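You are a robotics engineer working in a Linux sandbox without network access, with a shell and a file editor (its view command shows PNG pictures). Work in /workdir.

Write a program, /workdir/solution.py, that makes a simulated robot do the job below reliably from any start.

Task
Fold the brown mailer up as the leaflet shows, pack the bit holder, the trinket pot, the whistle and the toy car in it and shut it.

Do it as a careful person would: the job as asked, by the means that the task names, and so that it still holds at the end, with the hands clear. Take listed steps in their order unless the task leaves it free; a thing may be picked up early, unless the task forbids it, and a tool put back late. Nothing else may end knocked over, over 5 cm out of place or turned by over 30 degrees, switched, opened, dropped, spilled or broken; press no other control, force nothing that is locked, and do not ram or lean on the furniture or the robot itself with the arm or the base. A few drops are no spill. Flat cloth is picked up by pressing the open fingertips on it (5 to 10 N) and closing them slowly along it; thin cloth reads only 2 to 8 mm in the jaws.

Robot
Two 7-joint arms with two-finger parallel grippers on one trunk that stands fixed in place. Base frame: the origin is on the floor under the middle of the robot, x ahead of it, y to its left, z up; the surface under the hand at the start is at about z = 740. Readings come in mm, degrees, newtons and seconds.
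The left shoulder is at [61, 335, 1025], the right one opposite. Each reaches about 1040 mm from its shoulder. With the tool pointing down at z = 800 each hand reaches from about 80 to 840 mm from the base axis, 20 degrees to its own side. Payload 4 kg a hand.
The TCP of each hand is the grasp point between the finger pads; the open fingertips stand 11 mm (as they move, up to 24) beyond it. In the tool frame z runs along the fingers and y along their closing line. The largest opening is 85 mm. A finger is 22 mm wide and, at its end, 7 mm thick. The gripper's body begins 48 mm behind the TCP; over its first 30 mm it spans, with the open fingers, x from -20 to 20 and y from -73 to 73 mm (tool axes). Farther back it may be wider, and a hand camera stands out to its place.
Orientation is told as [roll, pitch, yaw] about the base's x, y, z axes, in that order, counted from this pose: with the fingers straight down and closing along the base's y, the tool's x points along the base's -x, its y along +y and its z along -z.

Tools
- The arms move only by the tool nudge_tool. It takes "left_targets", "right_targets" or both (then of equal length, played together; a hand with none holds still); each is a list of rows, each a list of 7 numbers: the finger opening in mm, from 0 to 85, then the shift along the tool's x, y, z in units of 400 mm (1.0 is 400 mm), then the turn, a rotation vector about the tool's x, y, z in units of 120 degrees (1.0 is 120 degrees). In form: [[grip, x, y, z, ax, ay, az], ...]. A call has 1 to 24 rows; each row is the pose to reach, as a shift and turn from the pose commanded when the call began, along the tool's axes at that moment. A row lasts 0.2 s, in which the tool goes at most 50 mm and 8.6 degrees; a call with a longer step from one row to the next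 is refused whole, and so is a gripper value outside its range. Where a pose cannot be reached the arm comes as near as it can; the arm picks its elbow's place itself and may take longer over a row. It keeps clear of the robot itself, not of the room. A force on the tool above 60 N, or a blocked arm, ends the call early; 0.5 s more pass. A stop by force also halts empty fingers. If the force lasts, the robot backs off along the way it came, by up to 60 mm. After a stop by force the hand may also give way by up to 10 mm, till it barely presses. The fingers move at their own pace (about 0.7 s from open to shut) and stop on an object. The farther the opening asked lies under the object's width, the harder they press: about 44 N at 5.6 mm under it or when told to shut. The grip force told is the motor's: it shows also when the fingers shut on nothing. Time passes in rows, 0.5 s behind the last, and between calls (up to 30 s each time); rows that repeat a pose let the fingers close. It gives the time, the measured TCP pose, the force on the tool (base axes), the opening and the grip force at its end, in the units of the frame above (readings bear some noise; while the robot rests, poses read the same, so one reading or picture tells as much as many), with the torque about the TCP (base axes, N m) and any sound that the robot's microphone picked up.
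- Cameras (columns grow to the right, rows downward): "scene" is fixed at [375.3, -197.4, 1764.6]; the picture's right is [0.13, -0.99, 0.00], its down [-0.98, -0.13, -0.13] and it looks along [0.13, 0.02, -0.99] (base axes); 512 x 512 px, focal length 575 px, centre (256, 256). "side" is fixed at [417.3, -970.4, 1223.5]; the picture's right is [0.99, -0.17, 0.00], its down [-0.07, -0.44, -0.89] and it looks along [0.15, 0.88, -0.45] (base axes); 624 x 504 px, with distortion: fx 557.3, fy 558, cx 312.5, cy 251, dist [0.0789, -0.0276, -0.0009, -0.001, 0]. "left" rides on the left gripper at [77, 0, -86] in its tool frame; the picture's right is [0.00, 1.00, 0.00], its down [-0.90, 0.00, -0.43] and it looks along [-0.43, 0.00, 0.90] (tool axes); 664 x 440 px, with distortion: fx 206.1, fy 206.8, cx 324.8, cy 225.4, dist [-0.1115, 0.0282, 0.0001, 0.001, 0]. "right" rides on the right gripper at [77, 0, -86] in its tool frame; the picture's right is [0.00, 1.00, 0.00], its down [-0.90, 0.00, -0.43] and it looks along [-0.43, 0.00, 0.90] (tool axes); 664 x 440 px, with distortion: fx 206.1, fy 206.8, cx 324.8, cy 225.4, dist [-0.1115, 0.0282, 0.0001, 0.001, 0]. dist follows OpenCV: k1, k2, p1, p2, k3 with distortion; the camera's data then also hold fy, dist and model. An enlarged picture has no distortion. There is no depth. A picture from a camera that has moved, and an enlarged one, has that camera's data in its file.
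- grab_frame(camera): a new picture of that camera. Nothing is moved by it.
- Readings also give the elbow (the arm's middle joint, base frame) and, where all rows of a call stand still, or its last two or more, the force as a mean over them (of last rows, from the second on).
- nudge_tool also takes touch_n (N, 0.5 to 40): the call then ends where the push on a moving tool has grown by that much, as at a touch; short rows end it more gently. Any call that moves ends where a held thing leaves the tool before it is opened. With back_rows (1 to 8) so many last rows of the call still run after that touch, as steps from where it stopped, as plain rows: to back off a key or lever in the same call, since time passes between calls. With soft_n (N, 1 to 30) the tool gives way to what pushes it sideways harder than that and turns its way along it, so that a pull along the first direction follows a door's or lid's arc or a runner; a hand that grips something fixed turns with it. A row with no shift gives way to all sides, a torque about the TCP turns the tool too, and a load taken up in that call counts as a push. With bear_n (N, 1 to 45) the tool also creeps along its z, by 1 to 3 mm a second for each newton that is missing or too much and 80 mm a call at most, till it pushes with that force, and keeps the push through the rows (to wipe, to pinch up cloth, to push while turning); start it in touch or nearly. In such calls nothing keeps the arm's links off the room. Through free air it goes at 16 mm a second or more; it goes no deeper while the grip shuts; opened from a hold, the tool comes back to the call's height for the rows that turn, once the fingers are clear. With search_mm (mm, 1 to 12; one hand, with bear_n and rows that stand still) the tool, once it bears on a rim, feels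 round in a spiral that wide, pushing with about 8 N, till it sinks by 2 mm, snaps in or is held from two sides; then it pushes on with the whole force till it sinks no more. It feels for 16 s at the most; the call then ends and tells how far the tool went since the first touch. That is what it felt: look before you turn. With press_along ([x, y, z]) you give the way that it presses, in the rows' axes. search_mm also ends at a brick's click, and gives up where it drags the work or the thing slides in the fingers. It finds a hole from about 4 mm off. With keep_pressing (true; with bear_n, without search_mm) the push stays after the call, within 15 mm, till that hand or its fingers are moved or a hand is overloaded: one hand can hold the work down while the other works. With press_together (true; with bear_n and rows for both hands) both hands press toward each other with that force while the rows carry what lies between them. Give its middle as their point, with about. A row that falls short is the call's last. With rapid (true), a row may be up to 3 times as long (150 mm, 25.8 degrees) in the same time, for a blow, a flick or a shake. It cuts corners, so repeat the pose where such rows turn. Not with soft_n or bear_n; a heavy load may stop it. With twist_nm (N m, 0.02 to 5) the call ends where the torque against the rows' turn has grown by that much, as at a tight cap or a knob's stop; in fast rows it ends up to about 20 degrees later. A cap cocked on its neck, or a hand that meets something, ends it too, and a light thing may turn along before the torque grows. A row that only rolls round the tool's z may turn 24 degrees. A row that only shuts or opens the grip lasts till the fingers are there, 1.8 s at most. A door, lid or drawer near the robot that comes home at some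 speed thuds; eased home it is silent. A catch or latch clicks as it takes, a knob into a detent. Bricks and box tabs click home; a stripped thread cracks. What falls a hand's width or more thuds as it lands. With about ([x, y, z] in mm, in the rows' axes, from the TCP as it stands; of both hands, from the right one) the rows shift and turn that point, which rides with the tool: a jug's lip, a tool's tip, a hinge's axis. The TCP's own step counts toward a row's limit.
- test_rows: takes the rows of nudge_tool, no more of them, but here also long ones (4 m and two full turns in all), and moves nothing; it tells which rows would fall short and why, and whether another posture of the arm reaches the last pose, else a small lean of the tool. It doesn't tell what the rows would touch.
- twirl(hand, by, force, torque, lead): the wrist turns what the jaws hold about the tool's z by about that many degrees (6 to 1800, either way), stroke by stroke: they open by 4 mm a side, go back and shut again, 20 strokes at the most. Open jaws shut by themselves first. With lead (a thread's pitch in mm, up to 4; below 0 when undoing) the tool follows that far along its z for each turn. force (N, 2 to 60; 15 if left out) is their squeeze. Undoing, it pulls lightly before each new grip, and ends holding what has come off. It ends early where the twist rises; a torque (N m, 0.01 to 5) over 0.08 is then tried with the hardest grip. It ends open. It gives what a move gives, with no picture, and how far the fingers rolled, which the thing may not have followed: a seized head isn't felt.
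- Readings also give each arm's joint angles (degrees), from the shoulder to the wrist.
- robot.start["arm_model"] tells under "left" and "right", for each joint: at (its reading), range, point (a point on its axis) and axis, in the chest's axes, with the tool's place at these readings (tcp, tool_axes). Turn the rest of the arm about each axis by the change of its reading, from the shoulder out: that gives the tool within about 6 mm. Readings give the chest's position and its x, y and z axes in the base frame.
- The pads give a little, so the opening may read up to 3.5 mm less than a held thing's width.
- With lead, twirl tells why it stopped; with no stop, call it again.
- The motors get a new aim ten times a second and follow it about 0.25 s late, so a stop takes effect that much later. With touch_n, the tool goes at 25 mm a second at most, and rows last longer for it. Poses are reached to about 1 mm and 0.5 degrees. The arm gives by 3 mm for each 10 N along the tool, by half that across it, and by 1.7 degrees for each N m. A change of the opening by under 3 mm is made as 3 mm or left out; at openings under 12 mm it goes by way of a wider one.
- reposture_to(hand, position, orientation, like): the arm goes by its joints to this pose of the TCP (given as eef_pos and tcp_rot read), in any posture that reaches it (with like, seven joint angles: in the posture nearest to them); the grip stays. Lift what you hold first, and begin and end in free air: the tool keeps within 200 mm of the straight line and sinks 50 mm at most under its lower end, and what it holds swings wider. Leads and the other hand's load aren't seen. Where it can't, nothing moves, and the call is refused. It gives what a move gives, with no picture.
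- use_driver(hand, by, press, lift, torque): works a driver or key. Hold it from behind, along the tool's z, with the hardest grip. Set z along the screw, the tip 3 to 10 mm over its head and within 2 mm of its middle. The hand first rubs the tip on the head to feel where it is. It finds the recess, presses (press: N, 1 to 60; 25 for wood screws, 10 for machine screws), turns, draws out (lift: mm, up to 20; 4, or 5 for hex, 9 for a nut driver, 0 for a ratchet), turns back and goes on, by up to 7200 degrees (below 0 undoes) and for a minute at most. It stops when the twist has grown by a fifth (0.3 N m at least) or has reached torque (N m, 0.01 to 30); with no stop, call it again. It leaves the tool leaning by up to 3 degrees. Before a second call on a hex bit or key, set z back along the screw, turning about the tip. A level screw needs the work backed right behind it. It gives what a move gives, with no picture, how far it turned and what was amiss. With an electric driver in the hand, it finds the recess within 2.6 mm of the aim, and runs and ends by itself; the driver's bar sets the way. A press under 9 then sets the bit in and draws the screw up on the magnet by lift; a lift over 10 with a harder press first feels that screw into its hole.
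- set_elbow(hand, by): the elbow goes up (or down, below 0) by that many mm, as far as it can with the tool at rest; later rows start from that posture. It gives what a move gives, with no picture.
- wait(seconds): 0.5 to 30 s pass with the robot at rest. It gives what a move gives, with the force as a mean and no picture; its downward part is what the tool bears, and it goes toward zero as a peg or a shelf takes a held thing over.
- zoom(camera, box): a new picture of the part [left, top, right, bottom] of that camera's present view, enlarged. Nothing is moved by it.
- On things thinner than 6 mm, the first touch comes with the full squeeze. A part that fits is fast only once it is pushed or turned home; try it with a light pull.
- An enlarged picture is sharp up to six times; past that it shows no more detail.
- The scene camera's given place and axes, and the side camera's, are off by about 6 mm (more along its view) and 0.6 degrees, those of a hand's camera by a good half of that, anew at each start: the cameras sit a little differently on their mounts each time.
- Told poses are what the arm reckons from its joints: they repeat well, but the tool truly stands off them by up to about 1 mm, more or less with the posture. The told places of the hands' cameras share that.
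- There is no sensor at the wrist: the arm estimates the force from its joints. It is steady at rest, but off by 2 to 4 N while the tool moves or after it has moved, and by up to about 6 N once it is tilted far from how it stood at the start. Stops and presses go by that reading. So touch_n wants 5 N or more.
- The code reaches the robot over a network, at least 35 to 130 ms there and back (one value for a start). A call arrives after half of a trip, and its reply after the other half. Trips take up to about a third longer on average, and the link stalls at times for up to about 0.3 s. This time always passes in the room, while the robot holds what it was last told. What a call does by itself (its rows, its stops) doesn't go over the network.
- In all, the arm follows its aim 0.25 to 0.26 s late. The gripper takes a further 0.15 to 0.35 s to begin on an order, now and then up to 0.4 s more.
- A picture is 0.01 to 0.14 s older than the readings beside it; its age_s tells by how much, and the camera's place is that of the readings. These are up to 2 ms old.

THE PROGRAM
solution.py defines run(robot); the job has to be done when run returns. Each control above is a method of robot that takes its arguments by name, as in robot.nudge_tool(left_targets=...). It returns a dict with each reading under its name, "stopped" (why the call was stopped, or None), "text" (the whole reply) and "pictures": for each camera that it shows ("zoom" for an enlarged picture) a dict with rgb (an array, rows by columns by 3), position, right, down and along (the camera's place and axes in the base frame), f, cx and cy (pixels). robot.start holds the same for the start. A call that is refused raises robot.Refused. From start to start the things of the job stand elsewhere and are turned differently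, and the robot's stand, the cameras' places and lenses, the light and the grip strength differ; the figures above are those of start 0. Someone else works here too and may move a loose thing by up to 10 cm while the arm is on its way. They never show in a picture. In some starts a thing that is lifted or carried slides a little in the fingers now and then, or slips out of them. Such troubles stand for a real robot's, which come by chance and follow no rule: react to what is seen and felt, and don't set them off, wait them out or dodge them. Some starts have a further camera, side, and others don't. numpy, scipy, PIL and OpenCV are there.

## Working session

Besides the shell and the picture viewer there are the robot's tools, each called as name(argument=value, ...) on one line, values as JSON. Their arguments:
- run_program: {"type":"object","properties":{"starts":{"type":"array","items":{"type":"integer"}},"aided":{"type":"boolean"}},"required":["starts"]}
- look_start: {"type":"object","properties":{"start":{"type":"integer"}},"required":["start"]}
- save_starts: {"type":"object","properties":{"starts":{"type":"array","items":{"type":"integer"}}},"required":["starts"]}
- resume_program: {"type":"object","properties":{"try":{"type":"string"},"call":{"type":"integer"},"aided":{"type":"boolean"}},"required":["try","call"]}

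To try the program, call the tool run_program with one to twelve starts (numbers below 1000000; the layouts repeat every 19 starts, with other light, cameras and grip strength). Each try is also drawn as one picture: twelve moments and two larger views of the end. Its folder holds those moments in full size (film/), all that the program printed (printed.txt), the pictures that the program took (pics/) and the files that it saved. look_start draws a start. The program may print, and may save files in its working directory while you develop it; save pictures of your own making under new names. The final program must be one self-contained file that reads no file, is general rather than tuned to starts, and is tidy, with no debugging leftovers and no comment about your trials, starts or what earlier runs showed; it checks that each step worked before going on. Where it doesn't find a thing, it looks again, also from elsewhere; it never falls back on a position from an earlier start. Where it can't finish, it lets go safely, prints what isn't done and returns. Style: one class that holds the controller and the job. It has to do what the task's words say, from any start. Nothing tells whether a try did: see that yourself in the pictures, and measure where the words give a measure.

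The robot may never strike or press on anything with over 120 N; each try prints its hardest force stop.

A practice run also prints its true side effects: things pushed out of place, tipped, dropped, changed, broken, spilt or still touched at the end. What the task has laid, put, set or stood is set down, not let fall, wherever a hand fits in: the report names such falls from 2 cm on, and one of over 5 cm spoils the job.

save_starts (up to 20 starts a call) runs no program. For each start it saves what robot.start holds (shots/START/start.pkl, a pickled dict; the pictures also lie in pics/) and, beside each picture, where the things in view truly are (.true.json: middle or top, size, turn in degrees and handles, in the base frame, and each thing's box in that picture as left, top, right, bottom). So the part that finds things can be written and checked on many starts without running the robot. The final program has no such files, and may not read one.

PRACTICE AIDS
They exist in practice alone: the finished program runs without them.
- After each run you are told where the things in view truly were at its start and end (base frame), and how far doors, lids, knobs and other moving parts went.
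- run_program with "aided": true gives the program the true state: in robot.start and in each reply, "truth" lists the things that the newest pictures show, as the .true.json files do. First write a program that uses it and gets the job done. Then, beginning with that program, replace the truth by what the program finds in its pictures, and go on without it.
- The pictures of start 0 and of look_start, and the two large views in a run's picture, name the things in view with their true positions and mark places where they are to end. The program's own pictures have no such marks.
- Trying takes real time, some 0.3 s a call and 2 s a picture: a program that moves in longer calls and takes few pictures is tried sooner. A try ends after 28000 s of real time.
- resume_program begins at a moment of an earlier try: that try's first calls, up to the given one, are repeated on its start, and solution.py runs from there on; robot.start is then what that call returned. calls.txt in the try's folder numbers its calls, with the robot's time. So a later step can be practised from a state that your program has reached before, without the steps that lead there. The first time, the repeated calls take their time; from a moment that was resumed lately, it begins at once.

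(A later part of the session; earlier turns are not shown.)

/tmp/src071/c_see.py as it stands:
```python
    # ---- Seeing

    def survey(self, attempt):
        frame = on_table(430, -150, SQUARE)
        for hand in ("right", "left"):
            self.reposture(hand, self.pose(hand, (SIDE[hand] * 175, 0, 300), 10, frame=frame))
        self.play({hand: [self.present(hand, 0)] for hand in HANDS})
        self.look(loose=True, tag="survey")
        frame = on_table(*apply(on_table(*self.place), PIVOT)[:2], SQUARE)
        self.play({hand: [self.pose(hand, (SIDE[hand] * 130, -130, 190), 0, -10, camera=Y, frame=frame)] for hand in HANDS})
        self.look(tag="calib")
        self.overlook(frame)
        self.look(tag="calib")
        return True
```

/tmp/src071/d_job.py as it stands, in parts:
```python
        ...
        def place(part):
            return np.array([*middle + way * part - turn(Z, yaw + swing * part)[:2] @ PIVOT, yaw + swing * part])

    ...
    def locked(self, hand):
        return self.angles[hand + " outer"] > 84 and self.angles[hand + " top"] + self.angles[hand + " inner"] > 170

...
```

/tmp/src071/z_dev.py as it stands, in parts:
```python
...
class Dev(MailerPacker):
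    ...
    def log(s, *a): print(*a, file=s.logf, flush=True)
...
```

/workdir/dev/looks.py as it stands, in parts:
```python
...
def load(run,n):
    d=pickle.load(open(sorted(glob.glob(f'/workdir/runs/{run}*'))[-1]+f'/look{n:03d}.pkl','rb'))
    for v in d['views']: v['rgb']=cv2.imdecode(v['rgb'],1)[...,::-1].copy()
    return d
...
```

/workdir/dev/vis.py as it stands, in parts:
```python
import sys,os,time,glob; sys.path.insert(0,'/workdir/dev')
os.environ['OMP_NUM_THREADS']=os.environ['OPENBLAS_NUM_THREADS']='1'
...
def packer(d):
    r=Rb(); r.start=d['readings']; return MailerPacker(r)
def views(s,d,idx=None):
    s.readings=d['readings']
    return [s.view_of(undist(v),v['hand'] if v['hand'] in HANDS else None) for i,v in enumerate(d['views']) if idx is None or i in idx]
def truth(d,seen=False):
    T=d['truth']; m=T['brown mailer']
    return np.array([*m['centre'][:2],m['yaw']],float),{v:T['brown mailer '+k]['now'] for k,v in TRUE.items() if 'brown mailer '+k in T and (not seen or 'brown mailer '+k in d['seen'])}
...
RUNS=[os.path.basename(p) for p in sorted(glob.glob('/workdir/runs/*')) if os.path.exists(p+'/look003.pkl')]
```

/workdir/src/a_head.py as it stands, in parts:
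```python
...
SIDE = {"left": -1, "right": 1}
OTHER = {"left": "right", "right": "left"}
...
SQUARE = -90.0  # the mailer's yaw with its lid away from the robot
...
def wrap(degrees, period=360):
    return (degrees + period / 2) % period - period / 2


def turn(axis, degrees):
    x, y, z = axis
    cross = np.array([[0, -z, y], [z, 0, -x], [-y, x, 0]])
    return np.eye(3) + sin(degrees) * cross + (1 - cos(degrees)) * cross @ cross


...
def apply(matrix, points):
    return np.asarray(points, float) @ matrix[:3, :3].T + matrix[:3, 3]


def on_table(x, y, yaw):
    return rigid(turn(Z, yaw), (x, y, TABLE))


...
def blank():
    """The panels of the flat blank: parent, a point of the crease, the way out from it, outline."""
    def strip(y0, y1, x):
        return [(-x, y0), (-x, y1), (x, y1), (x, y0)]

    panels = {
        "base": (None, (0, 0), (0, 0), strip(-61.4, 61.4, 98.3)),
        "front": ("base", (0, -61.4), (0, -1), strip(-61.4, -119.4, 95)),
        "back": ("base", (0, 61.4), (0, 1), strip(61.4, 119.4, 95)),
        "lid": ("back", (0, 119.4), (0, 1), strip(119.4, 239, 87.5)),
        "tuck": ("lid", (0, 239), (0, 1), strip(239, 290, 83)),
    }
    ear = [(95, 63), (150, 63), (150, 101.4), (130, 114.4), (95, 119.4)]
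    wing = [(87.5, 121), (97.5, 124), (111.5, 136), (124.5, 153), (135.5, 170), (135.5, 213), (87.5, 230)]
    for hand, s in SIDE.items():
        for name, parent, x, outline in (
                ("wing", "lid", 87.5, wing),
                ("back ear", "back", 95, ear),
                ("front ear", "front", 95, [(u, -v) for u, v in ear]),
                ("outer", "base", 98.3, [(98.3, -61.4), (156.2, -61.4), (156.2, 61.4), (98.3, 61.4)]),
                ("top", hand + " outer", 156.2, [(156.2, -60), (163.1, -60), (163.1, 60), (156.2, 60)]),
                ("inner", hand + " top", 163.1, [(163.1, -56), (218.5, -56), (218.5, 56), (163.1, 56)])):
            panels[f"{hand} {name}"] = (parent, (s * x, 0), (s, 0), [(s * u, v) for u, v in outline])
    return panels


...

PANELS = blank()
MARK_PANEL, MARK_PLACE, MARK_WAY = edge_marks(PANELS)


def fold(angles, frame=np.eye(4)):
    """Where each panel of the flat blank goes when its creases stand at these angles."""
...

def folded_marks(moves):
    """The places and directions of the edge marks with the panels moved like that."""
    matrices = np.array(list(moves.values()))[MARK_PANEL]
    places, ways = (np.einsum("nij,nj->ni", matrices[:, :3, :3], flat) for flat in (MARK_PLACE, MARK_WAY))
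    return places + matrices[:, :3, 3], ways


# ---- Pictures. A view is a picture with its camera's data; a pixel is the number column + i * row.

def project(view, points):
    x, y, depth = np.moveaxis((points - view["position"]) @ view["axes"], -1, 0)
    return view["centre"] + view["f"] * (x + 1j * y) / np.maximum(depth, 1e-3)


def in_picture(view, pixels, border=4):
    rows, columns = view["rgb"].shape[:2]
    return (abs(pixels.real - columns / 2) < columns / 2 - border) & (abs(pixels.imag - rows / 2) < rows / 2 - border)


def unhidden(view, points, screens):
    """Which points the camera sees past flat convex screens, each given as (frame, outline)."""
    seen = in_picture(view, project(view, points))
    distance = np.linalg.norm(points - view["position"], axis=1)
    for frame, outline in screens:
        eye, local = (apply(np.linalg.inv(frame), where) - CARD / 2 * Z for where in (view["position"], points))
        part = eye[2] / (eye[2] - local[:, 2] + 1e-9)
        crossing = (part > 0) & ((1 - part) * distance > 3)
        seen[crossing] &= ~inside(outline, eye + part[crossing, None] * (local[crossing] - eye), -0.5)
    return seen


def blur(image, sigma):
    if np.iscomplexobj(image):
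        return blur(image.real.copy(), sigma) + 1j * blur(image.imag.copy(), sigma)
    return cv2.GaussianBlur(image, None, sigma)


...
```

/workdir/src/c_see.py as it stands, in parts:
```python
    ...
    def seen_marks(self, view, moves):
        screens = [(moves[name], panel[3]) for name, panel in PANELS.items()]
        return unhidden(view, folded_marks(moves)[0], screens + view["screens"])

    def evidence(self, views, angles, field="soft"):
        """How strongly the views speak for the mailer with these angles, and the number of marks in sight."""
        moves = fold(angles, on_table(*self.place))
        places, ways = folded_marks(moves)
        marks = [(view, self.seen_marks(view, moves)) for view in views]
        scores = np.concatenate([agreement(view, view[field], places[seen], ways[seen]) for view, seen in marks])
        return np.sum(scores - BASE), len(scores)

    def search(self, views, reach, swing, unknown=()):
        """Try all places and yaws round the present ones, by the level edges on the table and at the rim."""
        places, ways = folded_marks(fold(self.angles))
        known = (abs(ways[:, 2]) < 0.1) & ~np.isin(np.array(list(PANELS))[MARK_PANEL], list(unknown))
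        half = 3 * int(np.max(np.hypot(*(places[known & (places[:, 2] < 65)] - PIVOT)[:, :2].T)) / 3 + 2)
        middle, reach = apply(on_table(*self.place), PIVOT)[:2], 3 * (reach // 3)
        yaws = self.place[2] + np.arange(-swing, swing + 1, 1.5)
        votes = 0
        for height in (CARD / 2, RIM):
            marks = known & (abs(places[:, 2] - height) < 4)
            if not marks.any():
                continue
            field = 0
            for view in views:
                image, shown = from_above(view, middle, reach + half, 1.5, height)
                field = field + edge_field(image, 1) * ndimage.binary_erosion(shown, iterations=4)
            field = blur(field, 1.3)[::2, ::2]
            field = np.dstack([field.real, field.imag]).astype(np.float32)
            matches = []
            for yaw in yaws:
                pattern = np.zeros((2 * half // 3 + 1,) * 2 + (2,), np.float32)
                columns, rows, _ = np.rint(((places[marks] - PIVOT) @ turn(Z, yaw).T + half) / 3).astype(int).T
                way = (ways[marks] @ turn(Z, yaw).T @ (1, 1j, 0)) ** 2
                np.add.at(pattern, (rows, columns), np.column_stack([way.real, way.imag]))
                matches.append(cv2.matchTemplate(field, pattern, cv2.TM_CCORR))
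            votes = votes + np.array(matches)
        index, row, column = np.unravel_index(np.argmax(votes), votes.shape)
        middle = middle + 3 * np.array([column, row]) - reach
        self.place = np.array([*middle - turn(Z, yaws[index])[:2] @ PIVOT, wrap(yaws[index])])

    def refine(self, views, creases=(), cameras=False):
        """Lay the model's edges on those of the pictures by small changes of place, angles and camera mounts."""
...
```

View /workdir/pics/m.png

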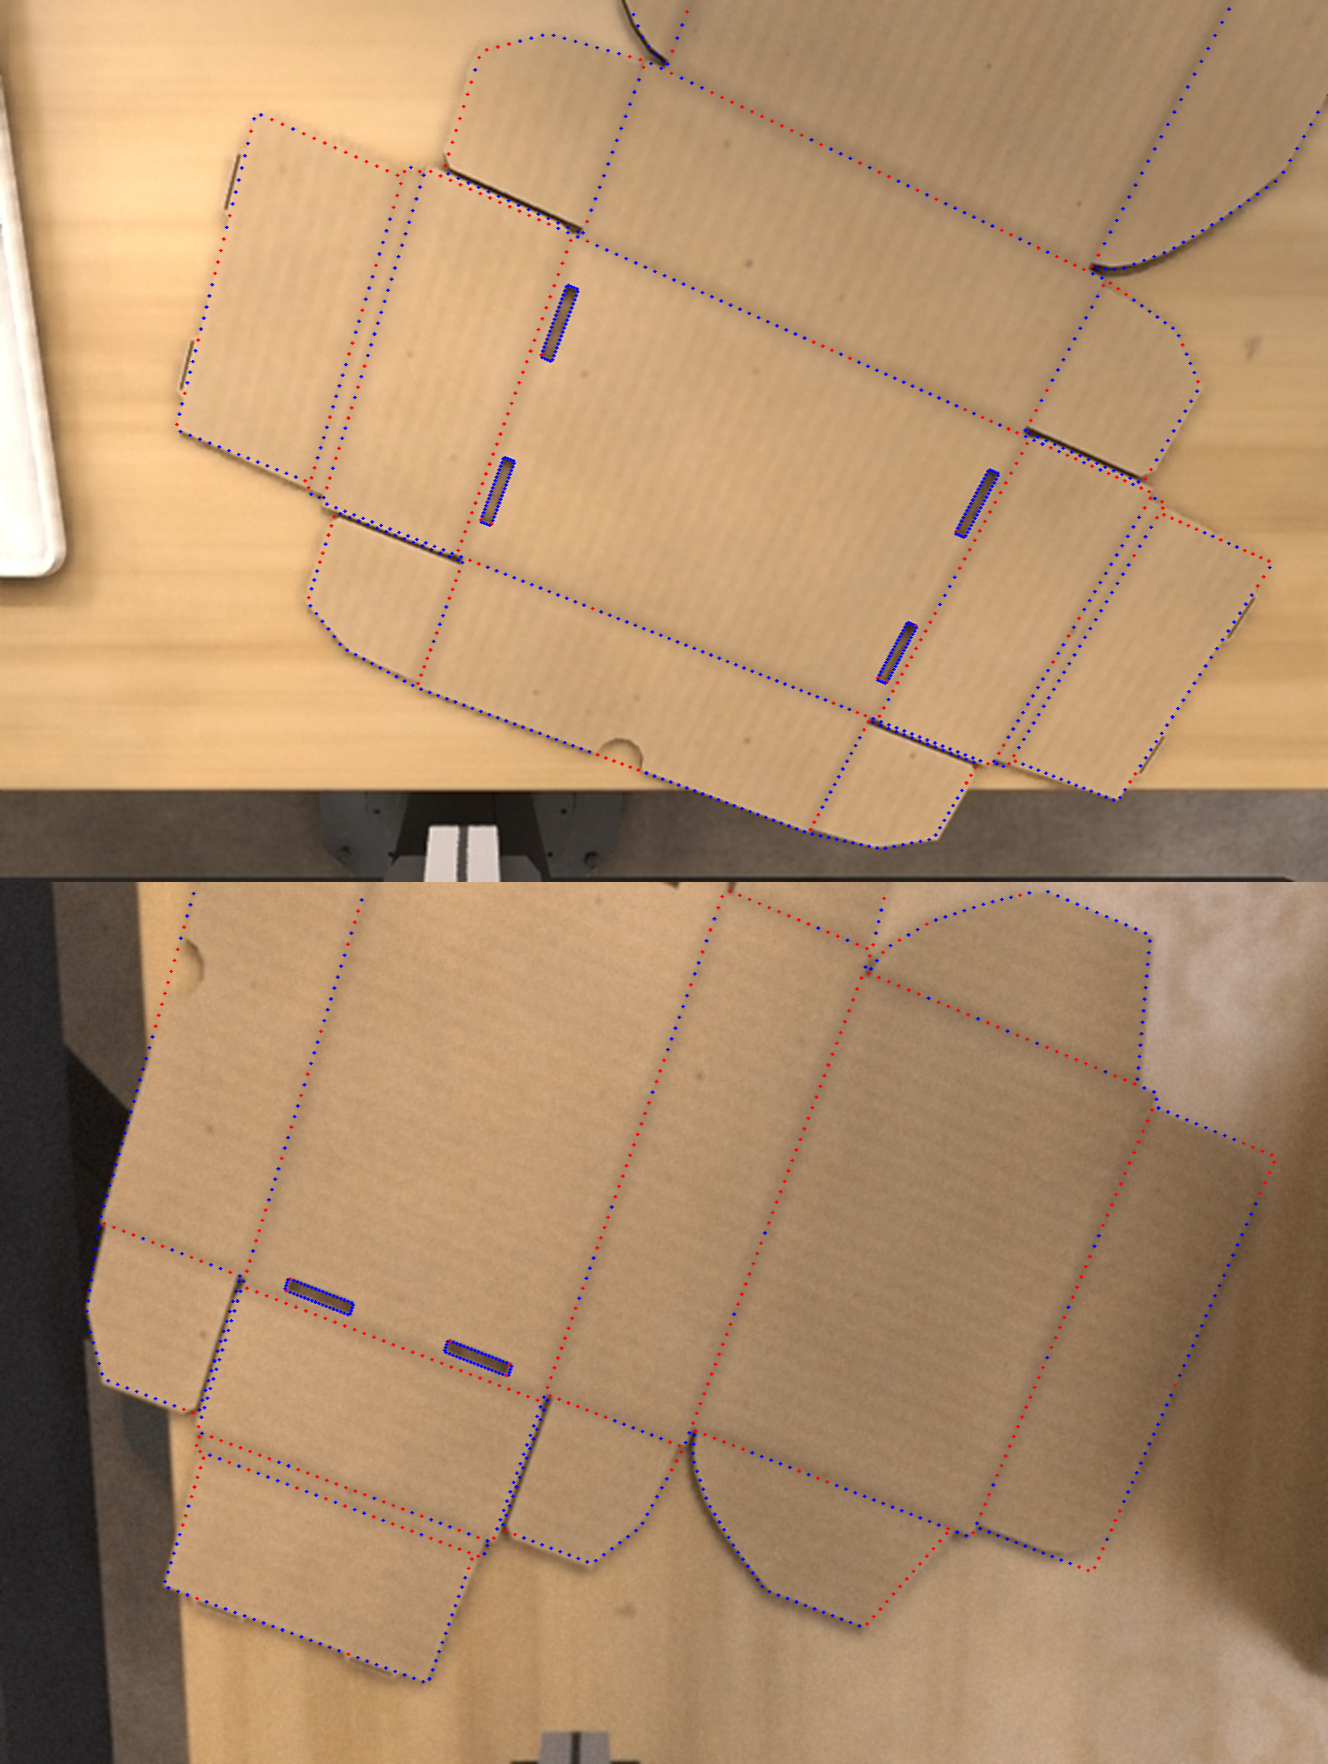

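```bash
cd /workdir; cat > /tmp/t2.py <<'E'
import sys; sys.path.insert(0,'/workdir/dev')
from vis import *
acc=0; cnt=0; k=4
xs,ys=np.meshgrid(np.arange(60,230,1/k),np.arange(300,-130,-1/k))
for run in RUNS:
    d=load(run,1); s=packer(d); V=views(s,d,(3,4))
    s.place=np.array([380.,-160,SQUARE]); s.search(V,210,180); s.refine(V)
    for n in (2,3): V+=views(s,load(run,n))
    s.refine(V,cameras=True)
    for v in V[2:]:
        g=np.log(v['rgb'].astype('f4').mean(2)+10); g=g-blur(g,14)
        for sx in (1,-1):
            P=apply(on_table(*s.place),np.dstack([sx*xs,ys,np.full_like(xs,2.4)])); p=project(v,P); w=in_picture(v,p)*(np.hypot(*(P-v['position'])[...,:2].transpose(2,0,1))<200)
            acc=acc+np.clip(cv2.remap(g,p.real.astype('f4'),p.imag.astype('f4'),1),-.25,.25)*w; cnt=cnt+w
im=np.clip(150+acc/np.maximum(cnt,1)*900,0,255).astype('u1'); im=np.dstack([im]*3).copy()
for p in MARK_PLACE: cv2.circle(im,(int((p[0]-60)*k*16),int((300-p[1])*k*16)),14,(255,0,0),-1,cv2.LINE_AA,4)
for y in range(-120,300,20): cv2.putText(im,str(y),(640,(300-y)*k+4),0,.4,(0,0,255)); cv2.line(im,(630,(300-y)*k),(638,(300-y)*k),(0,0,255))
for x in range(60,230,20): cv2.putText(im,str(x),((x-60)*k,12),0,.4,(0,0,255)); cv2.line(im,((x-60)*k,0),((x-60)*k,24),(0,0,255))
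cv2.imwrite('pics/m.png',np.hstack([im[:860],im[860:1720]])[...,::-1])
E
python3 /tmp/t2.py
```

```text
(no output)
```

View /workdir/pics/m.png

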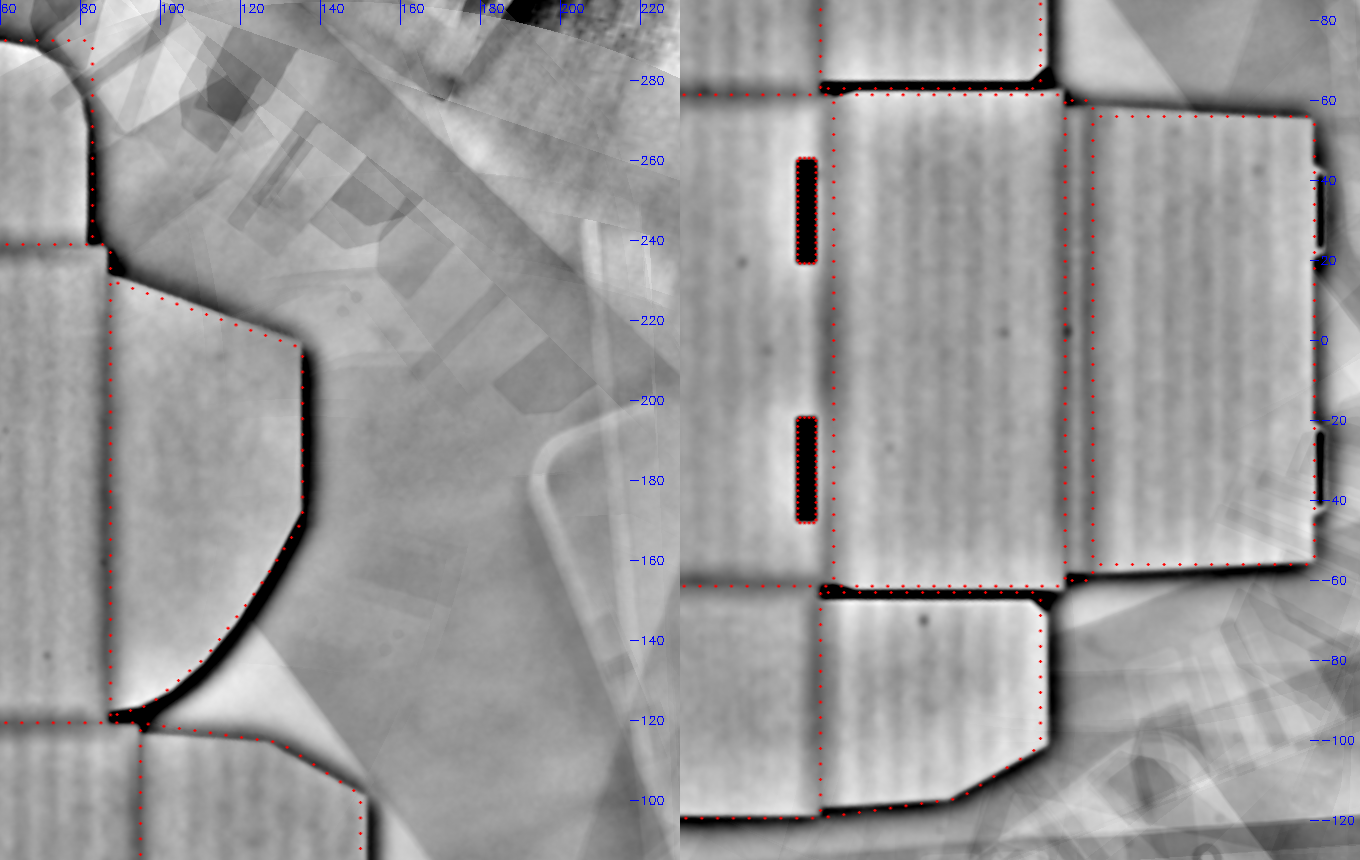

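```bash
cd /workdir; python3 - <<'E'
def sub(f,a,b):
    s=open(f).read(); assert s.count(a)==1,(f,a,s.count(a)); open(f,'w').write(s.replace(a,b))
A='src/a_head.py'
sub(A,'''    def strip(y0, y1, x):
        return [(-x, y0), (-x, y1), (x, y1), (x, y0)]
''','''    def mirrored(*half):
        return [*half, *[(-x, y) for x, y in half[::-1]]]
''')
s=open(A).read(); i=s.index('        "base": (None'); j=s.index('    for hand, s in SIDE.items():')
s=s[:i]+'''        "base": (None, (0, 0), (0, 0), mirrored((97.5, -61.4), (97.5, 61.4))),
        "front": ("base", (0, -61.4), (0, -1), mirrored((95, -61.4), (95, -119.4))),
        "back": ("base", (0, 61.4), (0, 1), mirrored((95, 61.4), (95, 119.4))),
        "lid": ("back", (0, 119.4), (0, 1), mirrored((87.5, 119.4), (87.5, 239))),
        "tuck": ("lid", (0, 239), (0, 1), mirrored((82, 239), (82, 271), (78, 282), (71, 288), (62, 290))),
    }
    ear = [(95, 64.5), (152, 64.5), (152, 101.5), (128, 114.5), (95, 117)]
    wing = [(87.5, 122), (97.5, 124), (111.5, 135), (124.5, 152), (135.5, 171), (135.5, 214), (87.5, 232)]
'''+s[j:]
s=s.replace('[(98.3, -61.4), (156.2, -61.4), (156.2, 61.4), (98.3, 61.4)]','[(98.3, -62.5), (156.2, -62.5), (156.2, 62.5), (98.3, 62.5)]')
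s=s.replace('[(156.2, -60), (163.1, -60), (163.1, 60), (156.2, 60)]','[(156.2, -58), (163.1, -58), (163.1, 58), (156.2, 58)]')
s=s.replace('[(163.1, -56), (218.5, -56), (218.5, 56), (163.1, 56)]','[(163.1, -58), (218.5, -56), (218.5, 56), (163.1, 58)]')
open(A,'w').write(s)
E
cat >> src/c_see.py <<'E'

    def scan(self, views, angles, name, span):
        """The angles with one crease turned, within the span, to where the views speak for it most."""
        trials = [{**angles, name: angle} for angle in np.arange(span[0], span[1] + 1, 3.0)]
        return max(trials, key=lambda trial: self.evidence(views, trial)[0] - 0.15 * abs(trial[name] - angles[name]))

    def measure(self, views, folded, reach):
        """Fit the model to the views. The folded creases may be at their new angles, their old ones or between."""
        self.search(views, reach, reach // 4, unknown=[name for name in PANELS if moved_by(name, folded)])
        outcomes = []
        for angles in ({**self.angles, **folded}, self.angles)[:1 + bool(folded)]:
            for name in [*folded] * 2:
                angles = self.scan(views, angles, name, (angles[name] - 15, angles[name] + 15))
            outcomes.append(angles)
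        for name in folded:
            outcomes.append(self.scan(views, outcomes[0], name, sorted((self.angles[name], folded[name]))))
        self.angles = max(outcomes, key=lambda angles: self.evidence(views, angles)[0])
        self.refine(views, [name for name, angle in self.angles.items() if abs(angle) > 8 or name in folded])
        total, count = self.evidence(views, self.angles, "sharp")
        return total / max(count, 150)
E
python3 - <<'E'
f='/workdir/src/a_head.py'; s=open(f).read()
s=s.replace('''def folded_marks(moves):''','''def moved_by(name, creases):
    """Whether the panel moves when one of these creases is folded."""
    return name is not None and (name in creases or moved_by(PANELS[name][0], creases))


def folded_marks(moves):''')
open(f,'w').write(s)
E
cat > dev/track.py <<'E'
import sys; sys.path.insert(0,'/workdir/dev')
from vis import *
def calibrated(run):
    d=load(run,1); s=packer(d); V=views(s,d,(3,4))
    s.place=np.array([380.,-160,SQUARE]); s.search(V,210,180); s.refine(V)
    for n in (2,3): V+=views(s,load(run,n))
    s.refine(V,cameras=True); return s
if __name__=='__main__':
  for run in sys.argv[1:]:
    s=calibrated(run); out=[]
    for n in range(4,len(glob.glob(f'/workdir/runs/{run}/look*.pkl'))+1):
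        d=load(run,n)
        if 'thing' in d['tag']: continue
        t0=time.time(); V=views(s,d); tp,ta=truth(d,True); prior=d['place']-tp
        if d['loose']: s.place=d['place'].copy()
        before=(s.place.copy(),dict(s.angles)); q=s.measure(V,d['folded'] or {},60 if d['loose'] else 21); e=s.place-tp; e[2]=wrap(e[2]); e[:2]=turn(Z,tp[2])[:2,:2].T@e[:2]
        out.append(dict(n=n,step=d['step'],q=q,e=e,ea={k:s.angles[k]-a for k,a in ta.items()},folded=d['folded'],t=time.time()-t0,place=s.place.copy(),angles=dict(s.angles),before=before,mount=s.mount,true=ta,seen='brown mailer' in d['seen']))
        if np.abs(e).max()>4: s.place=tp
        for k,a in ta.items():
            if abs(s.angles[k]-a)>10: s.angles[k]=a
    pickle.dump(out,open(f'/tmp/track_{run}.pkl','wb'))
E
cat > dev/trep.py <<'E'
import sys,glob,pickle,numpy as np
abbr=lambda n:''.join(w[0] for w in n.split()).upper() if ' ' in n else n
E=[];Q=[];T=[];A={}; lim=float(sys.argv[1]) if len(sys.argv)>1 else 2.5; la=float(sys.argv[2]) if len(sys.argv)>2 else 6
for f in sorted(glob.glob('/tmp/track_*.pkl')):
    for o in pickle.load(open(f,'rb')):
        bad={abbr(k):(round(o['angles'][k]),round(o['true'][k])) for k,a in o['ea'].items() if abs(a)>la}
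        if o['seen']: E.append(o['e'])
        Q.append(o['q']); T.append(o['t'])
        for k,a in o['ea'].items():
            if abs(o['true'][k])>8: A.setdefault(abbr(k),[]).append(a)
        if (o['seen'] and np.abs(o['e']).max()>lim) or bad or o['q']<.2: print(f[11:-4].replace('start',''),o['n'],o['step'][4:16],'F' if o['folded'] else '','q%.2f'%o['q'],o['e'].round(1),str(bad).replace("'",'').replace(' ',''))
E=np.array(E); print(len(E),'mean',E.mean(0).round(2),'sd',E.std(0).round(2),'q',np.percentile(Q,[0,5,50]).round(2),'t',np.mean(T).round(1),np.max(T).round(1))
print({k:'%.1f±%.1f'%(np.median(v),np.percentile(np.abs(v-np.median(v)),90)) for k,v in A.items()})
E
(python3 dev/track.py 071_start19 071_start27 & python3 dev/track.py 071_start29 071_start32; wait); python3 dev/trep.py
```

```text
071_19 33 ing  q0.68 [ 0.5  0.6 -0.7] {LT:(11,1)}
071_19 34 ing  q0.70 [ 0.7  0.8 -0.7] {LT:(11,1)}
071_19 35 ing  q0.73 [-0.3  0.3 -0.8] {LT:(11,1)}
071_19 36 right outer   q0.70 [-0.3  0.3 -0.8] {LT:(11,1)}
071_19 37 right outer   q0.76 [-0.2  0.6 -0.8] {LT:(11,1)}
071_19 38 right outer  F q0.75 [-0.2  0.6  0.1] {LT:(11,1)}
071_19 39 left inner w  q0.82 [-0.2  0.7  0.2] {LT:(15,1),LI:(39,31)}
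071_19 40 left inner w F q0.75 [-0.2  0.5 -0.8] {LI:(51,31),RO:(46,26)}
071_19 42 left inner w  q0.75 [ 0.1  0.1 -0.5] {LFE:(82,90),RI:(22,30)}
071_19 43 right inner   q0.75 [ 0.2  0.4 -0.6] {LBE:(83,90),LFE:(82,90),RI:(22,30)}
071_19 44 right inner   q0.71 [ 0.9  0.2 -0.5] {LBE:(83,90),LFE:(82,90),RI:(22,30)}
071_19 45 right inner  F q0.67 [-0.6  0.7 -0.9] {LBE:(83,90),LFE:(82,90),RT:(92,81)}
071_19 46 right inner   q0.66 [ 0.5 -1.3 -0.5] {LI:(91,97),RFE:(83,90),RT:(78,85)}
071_19 52 left wing F q0.82 [-1.   0.2  0.4] {LI:(90,97)}
071_19 53 right wing  q0.72 [ 0.3  1.1 -0.5] {LI:(89,97)}
071_19 54 right wing  q0.75 [ 1.   1.2 -0.2] {LI:(89,97)}
071_19 55 right wing F q0.85 [ 1.6  1.4 -0.1] {LI:(89,97),RI:(87,95)}
071_19 56 tuck flap  q0.77 [ 0.8  0.4 -0.9] {LI:(89,97)}
071_19 57 tuck flap  q0.44 [-5.7  0.9 -1.1] {LI:(89,97),RI:(86,95)}
071_19 58 tuck flap F q0.91 [ 1.5  0.5 -0.9] {LI:(89,97),RI:(87,95)}
071_19 60 ing the trin  q0.84 [ 0.4  1.1 -0.8] {LI:(89,97),RI:(86,95)}
071_19 62 ing the whis  q0.88 [ 0.4  1.2 -0.8] {LI:(89,97),RI:(87,95)}
071_19 64 ing the toy   q0.38 [-16.1   1.   -0.1] {RO:(82,90),RI:(87,95)}
071_19 66 ing the bit   q0.73 [ 0.1  0.7 -0.1] {LO:(83,90),LI:(89,97),RBE:(98,90),RFE:(97,90)}
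071_19 67 ting the lid  q0.78 [ 0.2  1.  -0.2] {LFE:(83,90),LI:(90,97)}
071_19 68 ting the lid  q0.80 [ 0.8  1.2 -0.2] {LBE:(83,90),LFE:(81,90),LI:(90,97)}
071_19 69 ting the lid F q0.59 [ 1.9  0.4 -0.2] {tuck:(74,89),LBE:(81,90),LFE:(81,90),LI:(90,97)}
071_27 34 right outer  F q0.77 [ 0.4 -0.5  0.6] {lid:(-22,-16)}
071_27 36 left inner w F q0.74 [ 0.1 -0.5  0.5] {LI:(39,32)}
071_27 37 left inner w F q0.78 [-0.1  0.1  0.5] {RO:(30,22)}
071_27 38 left inner w  q0.71 [ 0.5 -0.2  0.6] {LFE:(83,90)}
071_27 39 right inner   q0.77 [0.2 0.2 0.4] {LBE:(82,90),LFE:(83,90)}
071_27 40 right inner   q0.75 [-0.   0.3  0.3] {LBE:(82,90),LFE:(83,90)}
071_27 41 right inner  F q0.73 [0.1 0.4 0.2] {LBE:(82,90),LFE:(83,90),RT:(89,46),RI:(97,39)}
071_27 42 right inner   q0.32 [-9.2  0.5  0.9] {LFE:(83,90),RFE:(91,85),RO:(92,48)}
071_27 43 right inner   q0.85 [-0.4 -0.2  0.5] {LFE:(83,90)}
071_27 44 right inner   q0.91 [-0.5  0.1  0.4] {LFE:(83,90)}
071_27 45 right inner  F q0.76 [-0.1 -0.   0.4] {LFE:(83,90),RT:(99,54),RI:(115,37)}
071_27 46 right inner   q0.57 [-0.1  0.4 -0. ] {RO:(90,48)}
071_29 23 left ears  q0.74 [-0.8 -1.3  0.2] {RW:(2,12)}
071_29 24 left ears  q0.79 [-0.7 -1.6  0.2] {RW:(2,12)}
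071_29 25 left ears F q0.79 [ 0.6 -1.7  0.2] {RW:(2,12)}
071_29 26 left outer w  q0.71 [ 0.2 -1.   0.3] {RW:(2,12)}
071_29 27 left outer w  q0.75 [ 0.7 -1.2  0.3] {RW:(2,12)}
071_29 28 left outer w F q0.76 [ 0.5 -1.1  0.3] {RW:(2,12)}
071_29 32 right outer   q0.68 [-0.4 -1.3  0.1] {RW:(2,12)}
071_29 35 left inner w  q0.79 [-0.1 -0.9  0.1] {RW:(2,12)}
071_29 36 left inner w F q0.71 [-0.5 -0.7  0.2] {LI:(51,32),RW:(2,12)}
071_29 37 left inner w F q0.76 [ 0.2 -0.5 -0.7] {LT:(90,81),LI:(86,98),RW:(2,12)}
071_29 38 left inner w  q0.66 [ 0.  -0.8  0.4] {LT:(89,82),RW:(2,12)}
071_29 39 right inner   q0.67 [ 0.7 -0.3  0.2] {LT:(93,82),RW:(2,12)}
071_29 41 right inner  F q0.64 [ 1.1 -0.1  0. ] {RW:(2,12),RT:(93,80)}
071_29 42 right inner   q0.60 [-0.4 -1.2 -0.2] {RFE:(83,90),RW:(2,12)}
071_29 43 left wing  q0.76 [-0.9 -1.7 -0.4] {RFE:(83,90),RW:(2,12)}
071_29 44 left wing  q0.86 [ 0.5 -1.3 -0.4] {LI:(88,96),RBE:(80,90),RFE:(83,90)}
071_29 45 left wing F q0.93 [-0.2  0.   0.1] {LI:(87,96),RBE:(80,90),RFE:(83,90)}
071_29 46 right wing  q0.64 [ 1.4 -1.  -0.6] {LT:(89,83),LI:(87,96),RW:(2,12)}
071_29 47 right wing  q0.43 [-1.   0.5 -0.5] {LT:(89,83),LI:(87,96),RO:(96,90)}
071_29 48 right wing F q0.54 [ 0.4  0.2 -0.4] {LT:(89,83),LI:(87,96),RO:(97,90)}
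071_29 49 tuck flap  q0.71 [-0.3 -0.2 -0.2] {LI:(86,96),RW:(54,91)}
071_29 53 ing the trin  q0.91 [-0.1 -0.2  0.4] {RBE:(80,90)}
071_29 62 ting the lid F q0.71 [ 3.2 -0.1  0.2] {tuck:(73,89),LO:(83,90)}
071_32 34 left inner w F q0.72 [-0.2 -0.1 -0.6] {LI:(38,32)}
071_32 35 left inner w F q0.75 [ 0.   0.6 -0.5] {LT:(87,81),LI:(90,99),RO:(30,22)}
071_32 36 left inner w  q0.71 [-0.4 -0.1 -0.4] {LI:(90,96)}
071_32 37 right inner   q0.72 [-0.6  0.3 -0.5] {LBE:(82,90)}
071_32 38 right inner   q0.68 [-0.3  0.2 -0.5] {LBE:(82,90)}
071_32 39 right inner  F q0.66 [ 0.4  0.8 -0.4] {LBE:(82,90)}
071_32 40 right inner   q0.56 [-0.5  0.3  0.2] {LO:(82,90),RO:(98,90)}
071_32 41 left wing  q0.55 [-0.4 -0.2  0.5] {RO:(98,90)}
071_32 42 left wing  q0.75 [-0.9 -0.3  0.2] {RBE:(82,90),RO:(98,90)}
071_32 43 left wing F q0.79 [-0.8  0.3  0.4] {RBE:(82,90),RO:(98,90)}
071_32 45 right wing  q0.41 [ 0.1  1.5 -0.3] {RO:(96,90)}
071_32 48 tuck flap  q0.52 [ 0.2  1.3 -0.2] {RO:(97,90)}
071_32 60 ting the lid F q0.65 [2.1 0.9 0.2] {tuck:(81,88)}
213 mean [-0.   -0.09 -0.14] sd [1.45 0.73 0.4 ] q [0.32 0.54 0.72] t 1.4 5.6
{'back': '1.2±1.3', 'lid': '-1.3±2.9', 'front': '1.4±1.8', 'RBE': '0.4±5.8', 'RFE': '1.3±4.7', 'LBE': '-0.6±6.5', 'LFE': '-2.6±4.3', 'LI': '-4.1±7.1', 'LO': '1.0±3.0', 'RI': '-1.7±5.8', 'RO': '1.0±7.2', 'LT': '1.7±5.3', 'RT': '-0.3±7.6', 'LW': '2.1±2.6', 'RW': '0.4±9.7', 'tuck': '-3.7±11.3'}
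```

```bash
cd /workdir; python3 - <<'E'
f='src/c_see.py'; s=open(f).read()
i=s.index('    def measure(')
s=s[:i]+'''    def measure(self, views, folded, reach):
        """Fit the model to the views and tell how well it fits. The folded creases may also have sprung back."""
        before, expected = self.angles, {**self.angles, **folded}
        found = []
        for self.place in (self.place, self.search(views, reach, reach // 4, folded)):
            self.angles = expected
            self.refine(views)
            found.append((self.evidence(views, expected, "sharp")[0], self.place))
        self.place = max(found, key=lambda pair: pair[0])[1]
        outcomes = []
        for angles in (expected, before)[:1 + bool(folded)]:
            for name in [*folded] * 2:
                angles = self.scan(views, angles, name, (angles[name] - 15, angles[name] + 15))
            outcomes.append(angles)
        outcomes += [self.scan(views, outcomes[0], name, sorted((before[name], expected[name]))) for name in folded]
        self.angles = max(outcomes, key=lambda angles: self.evidence(views, angles)[0])
        loose = ["lid"] if self.locked("left") and self.locked("right") else ["lid", "front", "back"]
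        self.refine(views, [name for name in PANELS if name in folded or name in loose and self.angles["back"] > 10])
        total, count = self.evidence(views, self.angles, "sharp")
        return total / max(count, 150)
'''
s=s.replace('''    def search(self, views, reach, swing, unknown=()):
        """Try all places and yaws round the present ones, by the level edges on the table and at the rim."""
        places, ways = folded_marks(fold(self.angles))
        known = (abs(ways[:, 2]) < 0.1) & ~np.isin(np.array(list(PANELS))[MARK_PANEL], list(unknown))
''','''    def search(self, views, reach, swing, unsure=()):
        """The best of all places and yaws round the present ones, by the level edges on the table and at the rim."""
        places, ways = folded_marks(fold(self.angles))
        known = (abs(ways[:, 2]) < 0.1) & ~np.array([moved_by(name, unsure) for name in PANELS])[MARK_PANEL]
        moves = fold(self.angles, on_table(*self.place))
        known &= np.any([unhidden(view, folded_marks(moves)[0], screens_of(moves)) for view in views], axis=0)
''')
s=s.replace('''        self.place = np.array([*middle - turn(Z, yaws[index])''','''        return np.array([*middle - turn(Z, yaws[index])''')
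s=s.replace('''        screens = [(moves[name], panel[3]) for name, panel in PANELS.items()]
        return unhidden(view, folded_marks(moves)[0], screens + view["screens"])
''','''        places = folded_marks(moves)[0]
        return in_picture(view, project(view, places)) & unhidden(view, places, screens_of(moves) + view["screens"])
''')
open(f,'w').write(s)
f='src/a_head.py'; s=open(f).read()
s=s.replace('''    seen = in_picture(view, project(view, points))
''','''    seen = np.ones(len(points), bool)
''').replace('''# ---- Pictures.''','''def screens_of(moves):
    return [(moves[name], panel[3]) for name, panel in PANELS.items()]


# ---- Pictures.''').replace('''

PANELS = blank()''','''

def locked_angles(hand):
    """The angles of a side whose tabs are in their slots."""
    return {f"{hand} {name}": angle for name, angle in
            (("outer", 89.5), ("top", 83), ("inner", 96), ("front ear", 89.5), ("back ear", 89.5))}


PANELS = blank()''').replace('((1 - part) * distance > 3)','((1 - part) * distance > 2)')
open(f,'w').write(s)
f='dev/track.py'; s=open(f).read()
s=s.replace("s.search(V,210,180);","s.place=s.search(V,210,180);")
s=s.replace("        before=(s.place.copy()","""        if 'inner wall' in d['step']:
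            h=d['step'].split()[1]; lock={k:v for k,v in locked_angles(h).items() if 'ear' not in k}
            if d['folded'] and h+' top' in d['folded'] and run>='071' and run<'072': pend=True; continue
            if pend or (d['folded'] and h+' top' in d['folded']):
                d['folded']=lock; s.angles.update({h+' outer':50,h+' top':46,h+' inner':36,h+' front ear':85,h+' back ear':85}); pend=False
            elif d['folded']: d['folded']={**d['folded'],OTHER[h]+' outer':28}
        before=(s.place.copy()""").replace("out=[]","out=[]; pend=False")
s=s.replace("; e=s.place-tp;","""
        if q<.45: s.place,s.angles=before[0].copy(),dict(before[1]); q=s.measure(V,d['folded'] or {},120)
        e=s.place-tp;""")
s=s.replace("        if np.abs(e).max()>4","""        if 'inner wall' in d['step'] and s.locked(h): s.angles.update(locked_angles(h)); s.angles.update({'front':89,'back':89} if h=='right' else {})
        if np.abs(e).max()>4""")
open(f,'w').write(s)
f='dev/trep.py'; s=open(f).read()
s=s.replace("if abs(a)>la}","if abs(a)>la and (k in (o['folded'] or {}) or k in('lid','front','back'))}").replace("if abs(o['true'][k])>8:","if abs(o['true'][k])>8 and (k in (o['folded'] or {}) or k in('lid','front','back')):").replace("o['q']<.2","o['q']<.5")
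open(f,'w').write(s)
E
(python3 dev/track.py 071_start19 071_start27 069_start14 069_start8 068_start0 068_start8 & python3 dev/track.py 071_start29 071_start32 069_start13 069_start17 068_start11 068_start17; wait); python3 dev/trep.py 2.2
```

```text
068_0 8 ng it square  q0.50 [ 0.2 -0.8  0.3] {}
068_0 10 ng it square  q0.48 [-0.4 -0.7  0.7] {}
068_0 12 ng it square  q0.49 [ 0.2 -0.8 -0.1] {}
068_0 14 ng it square  q0.49 [-0.6  0.2  0.2] {}
068_0 16 ng it square  q0.45 [-0.7  0.2  0.1] {}
068_0 33 right ears  q0.44 [-1.2  0.4 -0.3] {}
068_17 4 ng it square  q0.48 [-1.1  0.1  0.2] {}
069_13 36 left inner w F q0.53 [ 0.3 -0.7 -0.2] {RO:(46,32)}
069_13 37 left inner w F q0.07 [-220.2  303.    98.1] {lid:(-20,-45),LO:(66,90),LT:(42,25),LI:(35,122)}
069_14 12 ing the lid F q0.67 [ 2.2  0.4 -0.2] {}
069_14 13 back wall  q0.62 [ 2.5  0.4 -0.3] {}
069_14 27 right ears F q0.71 [ 2.5 -0.  -0.5] {}
069_14 34 ing  q0.63 [2.5 0.7 0.3] {}
069_14 35 ing  q0.64 [ 2.3 -0.   0.7] {}
069_14 44 right inner   q0.66 [ 2.7  0.5 -0.4] {}
069_14 45 right inner  F q0.66 [ 3.   1.3 -0.4] {}
069_14 46 ing  q0.56 [ 3.3  1.  -0.4] {}
069_14 47 ing  q0.51 [ 2.2  0.8 -0.4] {}
069_14 48 ing  q0.48 [ 2.   1.5 -0.8] {}
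069_14 49 left wing  q0.54 [ 4.3  1.3 -0.4] {}
069_14 50 left wing  q0.55 [-2.7  1.5 -0.7] {}
071_19 40 left inner w F q0.62 [-0.1  0.4 -0.7] {RO:(44,26)}
071_19 42 left inner w F q0.65 [ 0.   0.1 -0.5] {LT:(92,81),LI:(69,98)}
071_19 46 right inner  F q0.58 [ 0.4 -0.3 -0.3] {RT:(78,85)}
071_19 69 ting the lid F q0.61 [ 0.3 -1.3 -0.5] {tuck:(71,89)}
071_27 34 right outer  F q0.77 [ 0.4 -0.5  0.5] {lid:(-22,-16)}
071_27 38 left inner w F q0.70 [ 0.5 -0.2  0.7] {LT:(92,83),LI:(70,96)}
071_29 34 right outer  F q0.78 [-0.2 -1.2  0.1] {RI:(23,30)}
071_29 38 left inner w F q0.59 [-0.4 -0.6  0.3] {LT:(64,82)}
071_29 42 right inner  F q0.57 [-1.1 -1.1 -0.5] {RT:(92,83),RI:(70,96)}
071_29 47 right wing  q0.47 [-0.4  0.6 -0.3] {}
071_29 62 ting the lid F q0.58 [ 1.3 -2.2  0.5] {tuck:(71,89)}
071_32 7 ing the lid  q0.50 [ 0.2 -0.1 -0.3] {}
071_32 36 left inner w F q0.64 [-0.3 -0.  -0.3] {LT:(92,83),LI:(70,96)}
071_32 38 right inner   q0.50 [-0.1  0.4 -0.4] {}
071_32 41 left wing  q0.48 [-0.8 -0.8  0.5] {}
071_32 60 ting the lid F q0.58 [-1.  -1.2 -0.7] {tuck:(71,88)}
430 mean [-0.19  0.6   0.03] sd [10.66 14.62  4.75] q [0.07 0.53 0.68] t 1.4 7.9
{'back': '0.9±1.4', 'lid': '-0.6±2.9', 'front': '1.2±1.6', 'RBE': '0.6±2.1', 'RFE': '2.1±0.5', 'LBE': '2.2±0.6', 'LFE': '0.7±1.0', 'LI': '-2.8±25.7', 'RI': '-0.5±7.0', 'RO': '-0.1±12.9', 'LO': '1.1±15.0', 'LT': '9.3±19.4', 'RT': '-2.6±10.3', 'tuck': '-17.4±0.2'}
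```

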